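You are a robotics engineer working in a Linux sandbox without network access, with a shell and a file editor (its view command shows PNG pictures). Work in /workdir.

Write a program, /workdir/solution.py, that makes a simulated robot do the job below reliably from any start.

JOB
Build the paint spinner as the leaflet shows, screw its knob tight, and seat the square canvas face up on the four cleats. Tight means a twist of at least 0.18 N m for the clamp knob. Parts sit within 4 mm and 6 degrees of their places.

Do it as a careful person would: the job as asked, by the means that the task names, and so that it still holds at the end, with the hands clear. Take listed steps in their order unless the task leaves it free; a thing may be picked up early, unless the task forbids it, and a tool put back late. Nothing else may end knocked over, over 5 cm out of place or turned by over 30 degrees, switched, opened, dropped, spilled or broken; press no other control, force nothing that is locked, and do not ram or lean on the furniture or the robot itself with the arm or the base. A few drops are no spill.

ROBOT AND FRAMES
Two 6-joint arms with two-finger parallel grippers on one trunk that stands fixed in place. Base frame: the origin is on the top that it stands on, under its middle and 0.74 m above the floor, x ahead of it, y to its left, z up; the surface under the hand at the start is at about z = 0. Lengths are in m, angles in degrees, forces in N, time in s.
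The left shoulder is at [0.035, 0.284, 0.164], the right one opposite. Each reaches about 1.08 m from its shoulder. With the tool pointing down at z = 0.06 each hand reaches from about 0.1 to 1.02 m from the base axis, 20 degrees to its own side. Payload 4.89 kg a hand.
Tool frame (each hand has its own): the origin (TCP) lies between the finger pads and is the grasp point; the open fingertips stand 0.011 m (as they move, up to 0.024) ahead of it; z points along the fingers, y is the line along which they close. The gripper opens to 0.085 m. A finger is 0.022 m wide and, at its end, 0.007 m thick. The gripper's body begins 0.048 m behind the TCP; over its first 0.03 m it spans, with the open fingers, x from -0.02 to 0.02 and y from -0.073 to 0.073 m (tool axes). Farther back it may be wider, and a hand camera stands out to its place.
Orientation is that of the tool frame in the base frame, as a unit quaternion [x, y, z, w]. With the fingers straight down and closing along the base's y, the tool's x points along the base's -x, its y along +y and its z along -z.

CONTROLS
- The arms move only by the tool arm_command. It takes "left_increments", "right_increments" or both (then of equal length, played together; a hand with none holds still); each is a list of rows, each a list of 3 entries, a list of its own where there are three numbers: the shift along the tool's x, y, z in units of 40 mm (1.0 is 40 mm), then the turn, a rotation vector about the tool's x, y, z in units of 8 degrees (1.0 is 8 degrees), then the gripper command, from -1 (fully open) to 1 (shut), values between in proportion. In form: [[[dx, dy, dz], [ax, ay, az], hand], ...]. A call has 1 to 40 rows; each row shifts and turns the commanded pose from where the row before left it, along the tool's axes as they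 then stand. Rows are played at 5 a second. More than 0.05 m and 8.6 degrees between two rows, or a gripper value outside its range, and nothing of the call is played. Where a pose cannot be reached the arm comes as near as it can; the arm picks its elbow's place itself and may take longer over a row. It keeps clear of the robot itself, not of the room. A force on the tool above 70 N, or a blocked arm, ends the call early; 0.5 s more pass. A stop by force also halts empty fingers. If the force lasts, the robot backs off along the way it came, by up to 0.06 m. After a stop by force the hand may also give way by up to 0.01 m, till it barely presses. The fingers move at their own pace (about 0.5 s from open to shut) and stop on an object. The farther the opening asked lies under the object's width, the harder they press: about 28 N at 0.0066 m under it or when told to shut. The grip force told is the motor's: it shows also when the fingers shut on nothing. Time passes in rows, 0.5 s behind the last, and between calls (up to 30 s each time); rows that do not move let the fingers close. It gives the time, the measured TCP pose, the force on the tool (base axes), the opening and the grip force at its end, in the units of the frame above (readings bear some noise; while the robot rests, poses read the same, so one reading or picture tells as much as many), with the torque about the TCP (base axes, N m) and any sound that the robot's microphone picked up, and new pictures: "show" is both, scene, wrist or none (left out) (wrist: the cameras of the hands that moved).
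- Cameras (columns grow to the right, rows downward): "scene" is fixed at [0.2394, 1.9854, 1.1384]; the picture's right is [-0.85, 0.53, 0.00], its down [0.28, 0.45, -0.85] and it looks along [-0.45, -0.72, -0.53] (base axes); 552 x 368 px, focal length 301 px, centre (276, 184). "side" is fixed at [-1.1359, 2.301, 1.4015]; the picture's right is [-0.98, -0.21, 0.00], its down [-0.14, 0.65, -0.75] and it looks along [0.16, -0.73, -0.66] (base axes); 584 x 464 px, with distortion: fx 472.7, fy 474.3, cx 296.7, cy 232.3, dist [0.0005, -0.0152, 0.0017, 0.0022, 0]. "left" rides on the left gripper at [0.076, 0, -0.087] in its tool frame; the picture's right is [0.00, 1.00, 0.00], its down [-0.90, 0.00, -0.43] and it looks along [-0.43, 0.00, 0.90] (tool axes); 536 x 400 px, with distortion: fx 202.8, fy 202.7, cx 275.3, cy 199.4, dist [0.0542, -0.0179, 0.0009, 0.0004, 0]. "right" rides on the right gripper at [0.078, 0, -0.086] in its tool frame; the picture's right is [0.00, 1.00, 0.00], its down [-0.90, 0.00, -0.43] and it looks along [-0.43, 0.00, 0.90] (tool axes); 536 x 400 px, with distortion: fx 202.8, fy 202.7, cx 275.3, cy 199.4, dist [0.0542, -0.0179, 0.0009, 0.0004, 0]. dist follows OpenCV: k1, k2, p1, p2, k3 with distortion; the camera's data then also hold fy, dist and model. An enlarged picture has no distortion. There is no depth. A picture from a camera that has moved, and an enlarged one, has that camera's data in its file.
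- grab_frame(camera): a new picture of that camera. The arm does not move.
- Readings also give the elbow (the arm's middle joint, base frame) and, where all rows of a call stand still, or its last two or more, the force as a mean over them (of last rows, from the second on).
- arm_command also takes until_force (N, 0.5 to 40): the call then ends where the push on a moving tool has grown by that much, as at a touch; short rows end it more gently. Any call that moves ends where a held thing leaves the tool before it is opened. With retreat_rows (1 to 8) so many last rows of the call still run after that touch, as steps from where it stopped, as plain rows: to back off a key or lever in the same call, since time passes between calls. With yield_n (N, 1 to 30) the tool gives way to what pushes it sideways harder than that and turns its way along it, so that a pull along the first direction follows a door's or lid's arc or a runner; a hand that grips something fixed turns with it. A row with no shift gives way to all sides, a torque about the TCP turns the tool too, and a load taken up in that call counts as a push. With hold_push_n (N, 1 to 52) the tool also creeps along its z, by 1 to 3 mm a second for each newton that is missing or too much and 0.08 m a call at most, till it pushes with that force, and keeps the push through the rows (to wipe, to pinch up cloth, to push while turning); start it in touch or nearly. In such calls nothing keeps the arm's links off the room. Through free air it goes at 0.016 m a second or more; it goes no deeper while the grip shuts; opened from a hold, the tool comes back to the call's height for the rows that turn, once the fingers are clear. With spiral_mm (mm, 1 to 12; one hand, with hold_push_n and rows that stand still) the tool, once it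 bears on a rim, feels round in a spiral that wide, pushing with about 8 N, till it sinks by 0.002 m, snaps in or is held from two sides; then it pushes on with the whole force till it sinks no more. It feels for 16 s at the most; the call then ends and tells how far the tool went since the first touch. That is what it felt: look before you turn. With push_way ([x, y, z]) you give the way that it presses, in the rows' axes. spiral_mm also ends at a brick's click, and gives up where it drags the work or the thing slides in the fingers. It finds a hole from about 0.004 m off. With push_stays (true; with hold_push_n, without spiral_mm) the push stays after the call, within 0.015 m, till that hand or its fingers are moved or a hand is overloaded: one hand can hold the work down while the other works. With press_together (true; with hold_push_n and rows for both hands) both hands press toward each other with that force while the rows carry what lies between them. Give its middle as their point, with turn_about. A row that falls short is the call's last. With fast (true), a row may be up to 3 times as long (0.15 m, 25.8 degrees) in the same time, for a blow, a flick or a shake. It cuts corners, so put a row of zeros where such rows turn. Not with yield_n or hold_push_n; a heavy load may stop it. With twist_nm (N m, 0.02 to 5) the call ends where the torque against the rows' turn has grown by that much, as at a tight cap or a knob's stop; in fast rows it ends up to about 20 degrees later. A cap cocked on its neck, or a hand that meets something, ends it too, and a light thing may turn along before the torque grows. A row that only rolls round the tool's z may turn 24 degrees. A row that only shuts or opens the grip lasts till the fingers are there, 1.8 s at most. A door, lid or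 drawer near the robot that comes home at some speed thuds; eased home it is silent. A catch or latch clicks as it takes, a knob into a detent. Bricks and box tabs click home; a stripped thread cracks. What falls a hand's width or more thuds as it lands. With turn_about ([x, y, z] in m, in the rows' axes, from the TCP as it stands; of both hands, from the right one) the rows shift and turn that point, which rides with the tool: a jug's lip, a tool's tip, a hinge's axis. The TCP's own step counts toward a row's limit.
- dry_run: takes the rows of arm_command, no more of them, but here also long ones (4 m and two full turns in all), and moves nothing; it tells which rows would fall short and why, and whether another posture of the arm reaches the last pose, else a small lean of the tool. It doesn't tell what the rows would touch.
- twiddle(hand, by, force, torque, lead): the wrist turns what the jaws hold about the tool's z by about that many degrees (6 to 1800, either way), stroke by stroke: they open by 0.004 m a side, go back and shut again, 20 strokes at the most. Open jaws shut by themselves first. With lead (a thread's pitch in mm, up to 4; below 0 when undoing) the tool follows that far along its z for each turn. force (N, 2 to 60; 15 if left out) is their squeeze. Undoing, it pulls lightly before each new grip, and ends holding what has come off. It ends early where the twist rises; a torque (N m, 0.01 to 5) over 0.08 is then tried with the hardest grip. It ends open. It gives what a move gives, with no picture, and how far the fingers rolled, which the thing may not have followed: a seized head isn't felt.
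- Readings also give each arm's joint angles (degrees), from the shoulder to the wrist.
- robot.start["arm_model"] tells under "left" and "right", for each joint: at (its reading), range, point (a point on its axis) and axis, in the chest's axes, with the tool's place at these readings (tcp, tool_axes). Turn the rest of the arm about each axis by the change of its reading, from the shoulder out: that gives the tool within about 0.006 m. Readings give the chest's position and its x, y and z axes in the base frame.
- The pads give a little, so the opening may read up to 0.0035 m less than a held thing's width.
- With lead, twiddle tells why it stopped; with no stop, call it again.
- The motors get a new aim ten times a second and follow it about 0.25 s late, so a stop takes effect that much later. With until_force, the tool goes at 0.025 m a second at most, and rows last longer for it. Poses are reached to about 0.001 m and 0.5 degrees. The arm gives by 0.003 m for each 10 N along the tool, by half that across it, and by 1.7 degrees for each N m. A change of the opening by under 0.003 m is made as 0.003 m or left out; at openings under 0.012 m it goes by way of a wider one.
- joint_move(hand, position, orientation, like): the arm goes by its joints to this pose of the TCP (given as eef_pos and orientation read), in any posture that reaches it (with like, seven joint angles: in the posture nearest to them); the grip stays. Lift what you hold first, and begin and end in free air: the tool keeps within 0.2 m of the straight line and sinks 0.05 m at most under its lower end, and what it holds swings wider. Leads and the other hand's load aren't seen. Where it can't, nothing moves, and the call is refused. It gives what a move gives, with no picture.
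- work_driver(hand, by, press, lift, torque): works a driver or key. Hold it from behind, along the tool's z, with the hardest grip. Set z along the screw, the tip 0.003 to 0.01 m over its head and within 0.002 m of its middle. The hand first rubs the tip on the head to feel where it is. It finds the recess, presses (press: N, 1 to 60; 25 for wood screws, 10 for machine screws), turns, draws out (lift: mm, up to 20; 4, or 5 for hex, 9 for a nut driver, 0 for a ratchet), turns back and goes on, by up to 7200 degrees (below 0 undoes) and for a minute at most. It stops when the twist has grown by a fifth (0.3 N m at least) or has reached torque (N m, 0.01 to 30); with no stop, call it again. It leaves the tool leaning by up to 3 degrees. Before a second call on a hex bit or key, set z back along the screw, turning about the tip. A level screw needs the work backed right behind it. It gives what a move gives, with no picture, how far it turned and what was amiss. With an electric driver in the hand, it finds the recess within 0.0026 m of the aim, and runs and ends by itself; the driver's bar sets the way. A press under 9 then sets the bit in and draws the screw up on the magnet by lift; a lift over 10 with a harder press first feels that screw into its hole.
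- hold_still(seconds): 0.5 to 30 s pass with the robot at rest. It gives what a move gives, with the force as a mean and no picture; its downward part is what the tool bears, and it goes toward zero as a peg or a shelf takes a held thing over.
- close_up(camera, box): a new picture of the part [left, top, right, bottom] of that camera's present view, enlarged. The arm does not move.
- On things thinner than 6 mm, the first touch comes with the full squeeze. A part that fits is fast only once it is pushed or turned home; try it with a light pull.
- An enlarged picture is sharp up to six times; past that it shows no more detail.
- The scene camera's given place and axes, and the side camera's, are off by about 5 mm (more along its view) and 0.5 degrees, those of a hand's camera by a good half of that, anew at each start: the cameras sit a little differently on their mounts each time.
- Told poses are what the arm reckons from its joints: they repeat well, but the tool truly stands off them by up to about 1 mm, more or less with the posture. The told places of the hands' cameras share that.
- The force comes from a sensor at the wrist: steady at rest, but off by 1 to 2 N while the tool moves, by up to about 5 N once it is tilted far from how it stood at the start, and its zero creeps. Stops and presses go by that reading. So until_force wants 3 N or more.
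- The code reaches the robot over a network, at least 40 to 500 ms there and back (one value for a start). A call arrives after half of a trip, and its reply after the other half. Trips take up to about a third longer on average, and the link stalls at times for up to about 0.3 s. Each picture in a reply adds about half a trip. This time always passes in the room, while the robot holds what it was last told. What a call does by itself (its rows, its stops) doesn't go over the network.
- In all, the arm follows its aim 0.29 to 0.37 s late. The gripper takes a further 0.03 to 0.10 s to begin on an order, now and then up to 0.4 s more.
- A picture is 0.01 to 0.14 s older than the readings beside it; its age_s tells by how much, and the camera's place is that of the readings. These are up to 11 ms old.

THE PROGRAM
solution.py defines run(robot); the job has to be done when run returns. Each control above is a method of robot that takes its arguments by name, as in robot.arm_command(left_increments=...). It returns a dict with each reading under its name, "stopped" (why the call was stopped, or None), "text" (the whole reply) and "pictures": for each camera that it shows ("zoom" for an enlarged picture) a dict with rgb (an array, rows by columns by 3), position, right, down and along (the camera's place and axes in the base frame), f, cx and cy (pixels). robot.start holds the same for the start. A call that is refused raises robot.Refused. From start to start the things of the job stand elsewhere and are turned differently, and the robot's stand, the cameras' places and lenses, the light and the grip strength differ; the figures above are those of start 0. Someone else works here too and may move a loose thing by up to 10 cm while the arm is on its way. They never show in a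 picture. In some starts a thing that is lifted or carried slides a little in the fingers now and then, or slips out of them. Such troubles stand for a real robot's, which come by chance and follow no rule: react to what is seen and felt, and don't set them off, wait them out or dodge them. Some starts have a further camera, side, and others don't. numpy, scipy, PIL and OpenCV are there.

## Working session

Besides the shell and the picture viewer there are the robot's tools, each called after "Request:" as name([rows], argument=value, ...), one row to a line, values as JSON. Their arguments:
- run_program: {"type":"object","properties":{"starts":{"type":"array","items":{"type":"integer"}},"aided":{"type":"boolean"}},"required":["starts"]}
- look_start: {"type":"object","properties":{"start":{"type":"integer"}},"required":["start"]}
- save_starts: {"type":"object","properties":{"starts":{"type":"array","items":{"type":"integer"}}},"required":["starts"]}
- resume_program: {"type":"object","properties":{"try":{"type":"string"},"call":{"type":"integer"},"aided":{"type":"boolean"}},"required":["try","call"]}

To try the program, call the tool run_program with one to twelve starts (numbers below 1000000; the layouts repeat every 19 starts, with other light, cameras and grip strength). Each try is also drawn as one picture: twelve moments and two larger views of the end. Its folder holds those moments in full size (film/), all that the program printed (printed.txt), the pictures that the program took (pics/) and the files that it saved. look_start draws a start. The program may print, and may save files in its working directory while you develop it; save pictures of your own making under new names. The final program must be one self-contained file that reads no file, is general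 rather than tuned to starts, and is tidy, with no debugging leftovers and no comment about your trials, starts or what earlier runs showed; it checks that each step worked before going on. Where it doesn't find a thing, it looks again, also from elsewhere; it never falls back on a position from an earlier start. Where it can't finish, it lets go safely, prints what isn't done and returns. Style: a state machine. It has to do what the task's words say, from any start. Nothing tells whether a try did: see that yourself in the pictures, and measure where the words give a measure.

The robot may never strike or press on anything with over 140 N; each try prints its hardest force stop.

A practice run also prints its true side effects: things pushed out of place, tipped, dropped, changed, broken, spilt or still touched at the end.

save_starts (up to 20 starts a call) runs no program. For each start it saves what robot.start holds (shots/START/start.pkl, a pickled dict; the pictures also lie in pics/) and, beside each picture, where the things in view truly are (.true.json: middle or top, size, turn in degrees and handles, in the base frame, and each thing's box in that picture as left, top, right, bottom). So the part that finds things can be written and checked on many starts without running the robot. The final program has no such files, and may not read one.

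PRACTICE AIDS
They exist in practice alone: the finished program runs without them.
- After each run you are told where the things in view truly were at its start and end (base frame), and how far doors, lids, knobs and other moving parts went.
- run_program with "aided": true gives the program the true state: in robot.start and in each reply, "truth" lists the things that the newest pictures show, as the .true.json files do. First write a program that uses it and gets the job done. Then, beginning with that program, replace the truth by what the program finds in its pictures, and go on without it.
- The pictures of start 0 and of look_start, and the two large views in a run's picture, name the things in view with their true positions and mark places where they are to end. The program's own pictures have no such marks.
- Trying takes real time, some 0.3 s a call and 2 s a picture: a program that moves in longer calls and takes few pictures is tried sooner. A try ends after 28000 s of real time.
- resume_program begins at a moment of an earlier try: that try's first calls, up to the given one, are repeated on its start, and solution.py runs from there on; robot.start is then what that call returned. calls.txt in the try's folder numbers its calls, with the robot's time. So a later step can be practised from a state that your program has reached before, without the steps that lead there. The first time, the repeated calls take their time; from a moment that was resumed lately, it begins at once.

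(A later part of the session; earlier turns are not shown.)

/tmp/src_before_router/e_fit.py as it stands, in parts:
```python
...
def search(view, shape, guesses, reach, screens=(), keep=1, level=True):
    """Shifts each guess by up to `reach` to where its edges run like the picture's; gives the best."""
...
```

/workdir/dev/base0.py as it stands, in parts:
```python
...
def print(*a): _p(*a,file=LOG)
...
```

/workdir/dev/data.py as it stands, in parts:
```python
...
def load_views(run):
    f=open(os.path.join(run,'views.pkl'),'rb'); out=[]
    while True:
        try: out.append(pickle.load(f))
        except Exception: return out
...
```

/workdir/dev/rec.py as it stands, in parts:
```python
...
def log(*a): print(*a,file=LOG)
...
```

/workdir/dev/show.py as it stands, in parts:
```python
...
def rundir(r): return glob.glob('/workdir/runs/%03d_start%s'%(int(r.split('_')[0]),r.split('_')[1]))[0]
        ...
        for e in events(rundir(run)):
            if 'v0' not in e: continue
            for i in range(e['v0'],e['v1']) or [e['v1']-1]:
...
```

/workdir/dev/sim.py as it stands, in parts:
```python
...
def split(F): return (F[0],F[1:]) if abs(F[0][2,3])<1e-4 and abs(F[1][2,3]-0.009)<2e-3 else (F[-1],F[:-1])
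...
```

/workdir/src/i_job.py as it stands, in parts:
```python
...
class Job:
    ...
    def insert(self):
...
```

```bash
cd /workdir && cat > dev/tr.py <<'E'
"""python3 dev/tr.py RUN_START [before after max pattern]: compact context of each TROUBLE"""
import sys,re,glob
r=sys.argv[1].split('_'); L=open(glob.glob('/workdir/runs/%03d_start%s/log.txt'%(int(r[0]),r[1]))[0]).read().split('\n')
b,a,mx=[int(x) for x in sys.argv[2:5]] or (4,0,4); pat=sys.argv[5] if len(sys.argv)>5 else 'TROUBLE'
M=[]
for l in L:
    l=re.sub(r'\s+',' ',l).replace('[ ','[').replace(' ]',']').replace('. ',' ').replace('.]',']').strip()
    if l.startswith('feel') and M[-1].startswith('feel'): M[-1]+=' z'+l.split(']')[0].split()[-1]+l.split(']')[1].strip()+']'
    else: M.append(l)
last=-1
for i in [i for i,l in enumerate(M) if re.search(pat,l)][:mx]:
    if i-b>last+1: print('..')
    for l in M[max(i-b,last+1):i+a+1]: print(l[:700 if l.startswith('feel') else 260])
    last=i+a
E
python3 dev/tr.py 29_9 5 1 4;  python3 dev/tr.py 29_9 0 8 1 slipped; echo; python3 dev/tr.py 29_10 14 12 1
```

```text
..
APPROACH bearing #47 t82 cpu14
inspect v20 sh 0.89 True bearing [174.6 420.6 14] t0 y-2 | err [0.6 -0.4 -0] t0 y-111.0
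GRASP bearing #51 t102 cpu14
#54 arm_com right {'until_force': 5} [0.1817, 0.42, 0.0359] F [0.9, -1.6, -1.6] w 0.049
#56 arm_com right {'until_force': 12} [0.1818, 0.4202, 0.0388] F [0.7, -1.4, -2.1] w 0.0296 ["right hand out of reach, approached as far as the arm can: row 2 (row 2: the arm would meet the robot's body; short by 0.005 m and 0.0 degrees)"]
TROUBLE grasp the right arm cannot reach its pose
RECOVER bearing #56 t110 cpu14
#57 hold_st right {'seconds': 1.0} [0.1818, 0.4202, 0.0388] F [0.6, -1.5, -2.1] w 0.0296
CARRY bearing #57 t112 cpu14
gauge v21 sh 0.92 bearing [175 420.1 17.3] t4 y-2 | err [1 0.1 0.3] t0 y-114.0 d [-0 -0.7 -0.5] r [-0 -4.2 -0] w 29.6
#59 arm_com right {} [0.1818, 0.4202, 0.0388] F [0.6, -1.4, -2.2] w 0.0296 ["right hand out of reach, approached as far as the arm can: row 2 (row 2: the arm would meet the robot's body; short by 0.025 m and 0.0 degrees)"]
TROUBLE carry the right arm cannot reach its pose
RECOVER bearing #59 t114 cpu14
#60 hold_st right {'seconds': 1.0} [0.1818, 0.4202, 0.0388] F [0.7, -1.4, -2.1] w 0.0296
CARRY bearing #60 t115 cpu14
gauge v22 sh 0.92 bearing [175 420.1 17.3] t4 y-2 | err [1 0.1 0.3] t0 y-114.0 d [-0 -0 0] r [-0 -0.2 -0] w 29.6
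INSERT bearing #62 t121 cpu14
locate v23 sh 0.23 EXC foot [402.3 74.7 37] t0 y0 | err [0.3 -0.3 -0] t0 y-179.0
TROUBLE insert the spinner is not where it was
RECOVER bearing #63 t121 cpu14
..
#117 arm_com right {'until_force': 5} [0.2025, 0.0949, 0.0478] F [0.0, -0.1, 0.0] w 0.0764
#119 arm_com right {'until_force': 12} [0.2029, 0.0946, 0.1184] F [0.1, -0.5, -1.1] w 0.0578
CARRY hub #119 t245 cpu23
gauge v40 sh 0.76 hub [203.1 94.2 107.9] t1 y43 | err [0.1 0.2 -0.1] t0 y-47.0 d [0 0.6 0.9] r [-0.5 0.4 -0.1] w 57.8
#121 arm_com right {} [0.3314, 0.0973, 0.1548] F [-0.1, -0.3, -0.2] w 0.0 stopped in row 9 (right hand): the held thing left the tool; the commanded pose is now the measured one ['heard: thud']
TROUBLE carry the hub slipped out of the fingers
RECOVER hub #121 t248 cpu24
..
TROUBLE carry the hub slipped out of the fingers
RECOVER hub #121 t248 cpu24
#122 hold_st right {'seconds': 1.0} [0.3315, 0.0973, 0.1549] F [0.0, -0.1, -0.4] w 0.0
AUDIT hub #122 t249 cpu24
locate v41 sh 0.83 foot [402.2 75.2 37] t0 y175 | err [0.2 0.2 0] t0 y-179.0
is_seated v42 sh 0.06 False hub None
SURVEY hub #126 t258 cpu24
[('hub', ([273, 109, 39], 0)), ('lower arm', ([295, 331, 15], 0)), ('upper arm', ([393, 344, 15], 0)), ('washer', ([196, -115, 19], 0)), ('knob', ([106, 86, 8], 0)), ('cleat', ([325, -292, 33], 0)), ('cleat', ([286, -33, 33], 0)), ('cleat', ([326, -219, 33], 0
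PLAN hub #146 t290 cpu30

..
PLAN cleat #301 t677 cpu33
plan left cost 2.9+3.2 lean 30/50 w 27 [1 -5 146 121 68 45] [43 19 138 207 89 -1]
APPROACH cleat #301 t677 cpu33
inspect v81 sh 0.68 True cleat [262.7 172.9 20.9] t79 y49 | err [-0.3 -2.1 -0.1] t80 y134.0
GRASP cleat #304 t682 cpu33
#307 arm_com left {'until_force': 5} [0.275, 0.1873, 0.0376] F [0.8, 0.3, 1.0] w 0.0456
#309 arm_com left {'until_force': 12} [0.2748, 0.1871, 0.0863] F [1.1, -0.1, 0.6] w 0.0264
CARRY cleat #309 t693 cpu34
gauge v82 sh 0.72 cleat [262.7 172.9 69.5] t79 y49 | err [-0.3 -1.1 0.5] t80 y133.0 d [-0.3 -0.1 -0] r [-0.3 0.2 0.3] w 26.4
INSERT cleat #311 t700 cpu34
locate v83 sh 0.65 hub [419 -16.7 72.7] t0 y45 | err [3 -2.7 -0.3] t0 y44.0
gauge v84 sh 0.70 cleat [368.1 -64.8 130.9] t0 y-45 | err [1.1 -0.8 -0.1] t1 y18.0 d [0.8 0.6 1.3] r [0.2 0.2 -0.3] w 26.4
hole v85 sh 0.85 [369.6 -65.6 78] moved [-0.5 -0.3] out [-0.71 -0.71]
feel [359.5 -56.7 136.8] [0.16 1.49 0.02] z135.8[0.27 1.5 0.36] z134.6[0.44 1.37 0.37] z133.9[0.18 1.22 0.59] z133.1[-0.01 1.11 1.51] z133.1[0.11 1.24 1.11] z132.2[0.68 1.56 1] z131.2[0.46 1.08 1.06] z130.8[0.37 1 2.38] z130.7[0.06 1.14 2.94] z130.7[0.32 1.13 2.94] z130.4[1.35 2.49 2.79] z130.4[1.34 2.17 2.88] z130.8[-0.62 0.2 3.48] z130.7[0.31 1.06 3.18] z130.6[1.32 2.07 3.12] z130.6[0.6 1.09 3.59] z130.6[0.24 1.11 3.6] z130.5[0.62 1.8 3.72] z130.5[0.34 1.39 4.05]
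TROUBLE insert the cleat did not go onto its seat
RECOVER cleat #337 t739 cpu34
#338 hold_st right {'seconds': 1.0} [0.3641, -0.4141, 0.524] F [0.1, -0.4, 0.0] w 0.0372
CARRY cleat #338 t740 cpu34
gauge v86 sh 0.73 cleat [369.5 -66 133.5] t2 y-45 | err [1.5 -1 -0.5] t1 y18.0 d [-0.2 0.2 0.4] r [0.1 -2 -0.1] w 26.4
INSERT cleat #340 t741 cpu34
locate v87 sh 0.65 hub [419.5 -16.2 72.7] t0 y49 | err [3.5 -2.2 -0.3] t0 y48.0
gauge v88 sh 0.76 cleat [369.7 -65.1 134.2] t0 y-45 | err [1.7 -1.1 0.2] t1 y18.0 d [-0.2 -0.1 0.1] r [0 -0.3 -0] w 26.4
hole v89 sh 0.89 [373.9 -68.5 78] moved [-0.4 -0.3] out [-0.66 -0.76]
feel [364.2 -59.4 137.9] [0.31 1.08 -0.09] z136.7[0.45 1.22 -0.21] z135.6[0.59 1.24 -0.07] z134.9[0.92 1.43 0.29] z134.9[0.93 1.45 0.31] z134.8[0.67 1.48 0.31] z134.4[0.32 1.09 0.27] z133.4[0.16 0.99 0.73] z132.3[0.24 0.8 0.84] z131.9[-0.37 -0.21 1.93] z131.9[-0.49 -0.25 1.99]
#357 arm_com left {} [0.3645, -0.0601, 0.1305] F [0.6, 1.1, -0.1] w 0.0264 ['heard: thud']
feel [364.5 -60.1 130.5] [0.44 0.94 0.22] z129.5[0.58 0.97 -0.29] z129.6[0.53 0.9 -0.36] z128.4[0.54 1.37 -0.43] z127.5[0.48 1.44 -0.29] z126.4[0.1 1.41 -0.34] z125.3[0.24 1.28 -0.15]
CHECK cleat #365 t778 cpu35
```

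```bash
cd /workdir; python3 dev/tr.py 29_17 3 0 3; python3 dev/tr.py 29_17 13 0 1 "did not go"; python3 dev/tr.py 29_17 3 0 3 "did not go" | tail -9
```

```text
..
plan right cost 3.3+1.7 lean 31/29 w 58 [82 37 99 145 121 47] [31 29 91 90 94 -7]
APPROACH hub #66 t124 cpu18
inspect v27 sh 0.49 False hub [150.8 236.6 27] t58 y-123 | err [0.8 -0.4 0] t59 y-125.0
TROUBLE approach the hub is not where it was
..
plan right cost 3.8+1.0 lean 39/19 w 58 [84 39 100 150 128 -129] [26 10 131 161 85 -14]
APPROACH hub #71 t134 cpu20
inspect v29 sh 0.65 False hub [150.2 235.9 27.1] t59 y-123 | err [0.2 -1.1 0.1] t59 y-125.0
TROUBLE approach the hub is not where it was
..
plan left cost 3.7+1.7 lean 35/29 w 58 [64 -8 154 132 122 68] [33 35 82 91 74 29]
APPROACH hub #75 t144 cpu22
inspect v31 sh 0.57 False hub [152 237.3 27.4] t57 y-124 | err [2 0.3 0.4] t59 y-125.0
TROUBLE approach the hub is not where it was
..
plan right cost 2.6+3.4 lean 30/50 w 27 [-54 2 140 116 73 31] [51 27 104 130 140 91]
APPROACH cleat #314 t762 cpu41
inspect v86 sh 0.65 True cleat [368.5 -475.8 12.8] t78 y-85 | err [0.5 1.2 0.8] t80 y-162.0
GRASP cleat #317 t770 cpu41
#320 arm_com right {'until_force': 5} [0.3688, -0.4947, 0.0295] F [-0.6, 0.8, 0.6] w 0.0457
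#322 arm_com right {'until_force': 12} [0.3687, -0.495, 0.0796] F [-0.2, 0.8, 0.4] w 0.0263
CARRY cleat #322 t781 cpu41
gauge v87 sh 0.74 cleat [368.6 -475.7 62.7] t82 y-83 | err [-0.4 1.3 0.7] t80 y-161.0 d [0.4 0.2 0.4] r [0.5 3.4 -0.6] w 26.3
INSERT cleat #324 t788 cpu42
locate v88 sh 0.55 hub [437.9 -62.8 72.7] t0 y141 | err [-0.1 -1.8 -0.3] t0 y50.0
gauge v89 sh 0.72 cleat [480.9 -7.6 134.9] t0 y-40 | err [-2.1 0.4 -0.1] t2 y-68.0 d [0 -0.5 0.1] r [0 0.2 -0] w 26.3
hole v90 sh 0.83 [482.8 -9.9 78] moved [1.2 -0.5] out [0.63 0.77]
feel [472.6 -0.6 135.7] [2.22 -2.08 0.82] z134.5[1.92 -2.32 1.19] z133.5[2.23 -2.35 1.56] z133.5[2.27 -2.37 1.67] z131.9[2.59 -2.19 2.7] z131.9[2.58 -2.14 2.93] z131.9[2.14 -2.2 2.25] z130.7[2.81 -2.09 2.83] z131.3[2.08 -2.23 2.43] z130.5[2.31 -2.01 3.12]
TROUBLE insert the cleat did not go onto its seat
gauge v93 sh 0.72 cleat [482.4 -9.9 135] t0 y-39 | err [-1.6 0.1 -0] t2 y-67.0 d [-0.1 0.3 -0.4] r [-0.1 -0 0.1] w 26.3
hole v94 sh 0.85 [482.9 -10.1 78] moved [1.1 -0.4] out [0.64 0.77]
feel [473.4 -1.4 136] [1.38 -1.59 1.8] z135[1.98 -1.86 1.79] z134[2.1 -1.88 1.88] z134[2.23 -1.48 1.84] z134[2.25 -1.4 1.84] z134.1[2.11 -1.91 1.77] z133.9[2.45 -2.16 1.54] z133.8[2.12 -1.91 1.52] z133.8[2.11 -1.85 1.54] z133.7[2.2 -2.14 1.06] z133.7[1.61 -2.57 1.34] z133.7[1.84 -2.49 1.17] z133.4[2 -2.19 1.04] z134.6[2.16 -1.83 0.95] z134.6[2.35 -1.75 0.89] z134.5[2.16 -1.91 0.9] z134.4[2.24 -1.55 0.88] z134.5[2.26 -1.52 0.86] z134.3[2.74 -1.64 1.26] z134.3[2.57 -1.36 1.46] z134.4[2.48 -1.81 1.28] z134.4[2.49 -1.59 1.28] z134.4[2.48 -1.56 1.26] z134.3[3.01 -1.52 1.19] z134.2[3.05 -1.26 0.83] z134[2.48 -1.84 0.47] z133.9[2.49 -2.17 0.45] z133.9[2.53 -2.21 0.47] z134.1[2.8 -2.28 0.79] z133.8[
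TROUBLE insert the cleat did not go onto its seat
..
gauge v97 sh 0.71 cleat [482.7 -9.2 134.5] t0 y-40 | err [-2.3 0.8 -0.5] t2 y-68.0 d [-0 0.1 0.2] r [-0 0.1 0.1] w 26.3
hole v98 sh 0.83 [482.9 -10.3 78] moved [1.2 -0.5] out [0.64 0.77]
feel [473.3 -0.3 136.6] [1.84 -2.95 1.26] z135.6[1.69 -2.94 0.92] z134.5[1.86 -2.83 0.63] z133.8[1.92 -2.75 0.83] z132.6[2.15 -2.7 1.04] z131.5[2.45 -2.63 2.04] z130.8[2.19 -2.47 2.16] z130.1[2.12 -2.42 2.4] z129.1[2.62 -2.4 4.14] z128.7[1.18 -3.15 4.98] z129.1[1.71 -2.93 3.54]
TROUBLE insert the cleat did not go onto its seat
```

```bash
cd /workdir && export OMP_NUM_THREADS=1 OPENBLAS_NUM_THREADS=1; sed -i "s/if 'v0' not in e: continue/if 'v0' not in e or e['kind']=='sweep' and 'sweep' not in sel and not any(x.isdigit() for x in sel): continue/" dev/show.py; python3 dev/show.py 29_9:23 29_10:83,84 3x520
```

```text
(no output)
```

View /tmp/m.png

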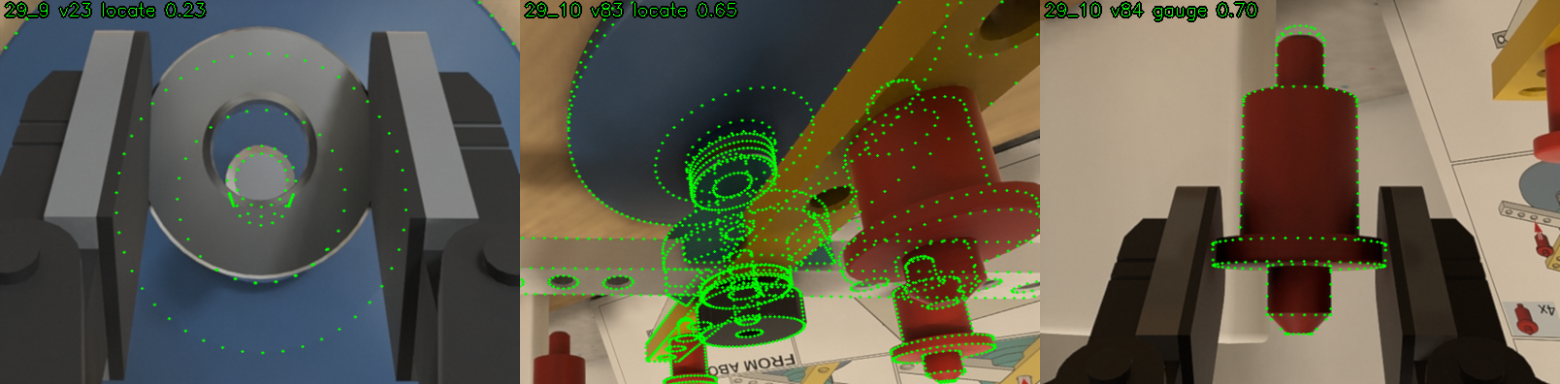

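```bash
cd /workdir && export OMP_NUM_THREADS=1 OPENBLAS_NUM_THREADS=1; cat > dev/cl.py <<'E'
"""python3 dev/cl.py RUN_START v0 v1 [name]: truth of cleats per view (changes only)"""
import sys; sys.path.insert(0,'/workdir/dev')
from show import *
R=load_views(rundir(sys.argv[1])); name=sys.argv[4] if len(sys.argv)>4 else 'cleat'; last=None
for r in R[int(sys.argv[2]):int(sys.argv[3])]:
    o=['%d,%d,%d t%d'%(*np.array(t['centre'])*1e3,t['tilt']) for t in r['truth'] or [] if name in t['name']]
    if o!=last: print(r['i'],'#%d'%r['call'],r['tag'],o)
    last=o
E
python3 dev/cl.py 29_10 82 98; python3 dev/tr.py 29_10 0 16 1 "CHECK cleat #365"; python3 dev/cl.py 29_17 88 122; grep -n "thud" runs/029_start17/log.txt | cut -c1-200; python3 dev/tr.py 29_17 2 3 1 thud
```

```text
82 #310 gauge ['367,35,100 t0', '465,-62,100 t0', '263,174,69 t80', '465,34,100 t0']
83 #312 locate ['367,35,100 t0', '465,-62,100 t0', '367,-64,131 t1', '465,34,100 t0']
85 #314 hole ['367,35,100 t0', '465,-62,100 t0', '368,-64,131 t1', '465,34,100 t0']
86 #339 gauge ['364,32,100 t0', '468,-58,100 t0', '368,-65,134 t1', '462,38,100 t0']
87 #341 locate ['364,32,100 t0', '468,-58,100 t0', '369,-64,134 t1', '462,38,100 t0']
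88 #342 gauge ['364,32,100 t0', '468,-58,100 t0', '368,-64,134 t1', '462,38,100 t0']
90 #366 locate ['415,257,21 t80', '537,-212,12 t80', '373,-68,100 t0', '519,158,19 t96']
..
CHECK cleat #365 t778 cpu35
locate v90 sh 0.48 hub [418.7 -16.5 72.7] t0 y51 | err [2.7 -2.5 -0.3] t0 y50.0
is_seated v91 sh 0.79 True cleat [374.8 -69.5 100.1] t0 y-129 | err [1.8 -1.5 0.1] t0 y18.0
AUDIT canvas #367 t778 cpu35
locate v92 sh 0.49 hub [417 -15.5 72.7] t0 y51 | err [1 -1.5 -0.3] t0 y50.0
is_seated v93 sh 0.12 False cleat None
is_seated v94 sh 0.85 True cleat [373.7 -68.6 100.4] t1 y-129 | err [0.7 -0.6 0.4] t0 y18.0
is_seated v95 sh 0.10 False cleat None
is_seated v96 sh 0.17 False cleat None
SURVEY cleat #373 t782 cpu36
[('cleat', ([415, 255, 20], 79)), ('cleat', None), ('cleat', None), ('canvas', ([440, -236, 85], 89))]
PLAN cleat #417 t849 cpu38
plan left cost 2.5+3.3 lean 29/50 w 27 [-14 7 134 122 67 48] [24 17 142 208 78 -10]
APPROACH cleat #417 t849 cpu38
inspect v115 sh 0.68 True cleat [414.8 254.7 21.1] t78 y67 | err [-0.2 -2.3 0.1] t80 y-84.0
GRASP cleat #420 t854 cpu38
#422 arm_com left {'until_force': 5} [0.4224, 0.2727, 0.038] F [0.4, 0.7, 0.9] w 0.0452
88 #325 locate ['384,-17,100 t0', '483,-8,135 t2', '393,-114,100 t0', '492,-105,100 t0']
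91 #344 gauge ['384,-17,100 t0', '485,-10,134 t2', '393,-114,100 t0', '491,-105,100 t0']
92 #346 locate ['384,-17,100 t0', '484,-10,135 t2', '393,-114,100 t0', '491,-105,100 t0']
95 #384 gauge ['384,-17,100 t0', '485,-11,135 t2', '393,-114,100 t0', '491,-105,100 t0']
96 #386 locate ['384,-17,100 t0', '485,-9,135 t2', '393,-114,100 t0', '491,-105,100 t0']
97 #387 gauge ['384,-17,100 t0', '485,-10,135 t2', '393,-114,100 t0', '491,-105,100 t0']
99 #411 inspect ['384,-17,100 t0', '287,126,21 t80', '393,-114,100 t0', '491,-106,100 t0']
100 #417 gauge ['384,-17,100 t0', '287,126,70 t80', '393,-114,100 t0', '491,-106,100 t0']
101 #419 locate ['384,-17,100 t0', '484,-11,136 t1', '393,-114,100 t0', '491,-106,100 t0']
104 #445 gauge ['384,-16,100 t0', '485,-11,134 t0', '392,-113,100 t0', '491,-106,100 t0']
105 #447 locate ['384,-16,100 t0', '484,-10,134 t0', '392,-113,100 t0', '491,-106,100 t0']
108 #480 locate ['369,6,97 t79', '487,-13,100 t0', '258,222,21 t80', '303,-169,21 t80']
368:  #464 arm_com left {} [0.4736, -0.0014, 0.1282] F [-0.4, -1.1, 0.5] w 0.0263  ['heard: thud']
..
hole v107 sh 0.85 [483.9 -10.7 78] moved [0.8 0] out [0.66 0.75]
feel [473.1 -2.2 135.1] [-0.28 -0.37 -0.23] z133.8[-0.67 -0.97 -0.5] z133.8[-0.75 -1 -0.59] z133.8[-0.79 -0.6 -1.04] z133.1[-0.8 -0.57 -0.59] z131.9[-0.48 -1.01 -0.3] z131[-0.03 -0.72 0.53] z130.3[-0.15 -0.69 0.47] z129.7[0.27 -0.08 0.96] z129.4[0.99 1.28 2.49] z128.9[0.49 0.58 2.58] z128.1[0.01 0.06 1.73]
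#464 arm_com left {} [0.4736, -0.0014, 0.1282] F [-0.4, -1.1, 0.5] w 0.0263 ['heard: thud']
feel [473.6 -1.4 128.2] [-0.48 -0.96 0.29] z126.9[-0.21 -1.3 -0.01] z126.9[-0.2 -1.33 -0.05] z126.7[-0.66 -1.15 -0.35] z126.9[-0.58 -0.51 0.19] z125.8[-0.63 -0.95 -0.09] z124.5[-1.08 -0.86 -0.32] z124.7[0.07 0.48 -0.19] z124.8[-0.13 0.17 -0.35] z124[-0.33 -0.59 -0.21] z123.1[-0.5 -1.22 0.17] z123.2[1.37 0.7 0.19] z123.2[0.32 0.06 -0.78] z123.2[0.18 -0.23 -0.84]
CHECK cleat #479 t1044 cpu45
locate v108 sh 0.46 hub [437.7 -61.9 72.7] t0 y135 | err [-0.3 -0.9 -0.3] t0 y44.0
```

```bash
cd /workdir && ls && wc -l src/*.py
```

```text
build.sh
dev
pics
runs
shots
solution.py
src
start0
tools
   107 src/a_head.py
   231 src/b_arm.py
   123 src/c_cam.py
   250 src/d_shapes.py
   116 src/e_fit.py
   235 src/f_scene.py
   386 src/g_plan.py
   223 src/h_pilot.py
   439 src/i_job.py
  2110 total
```

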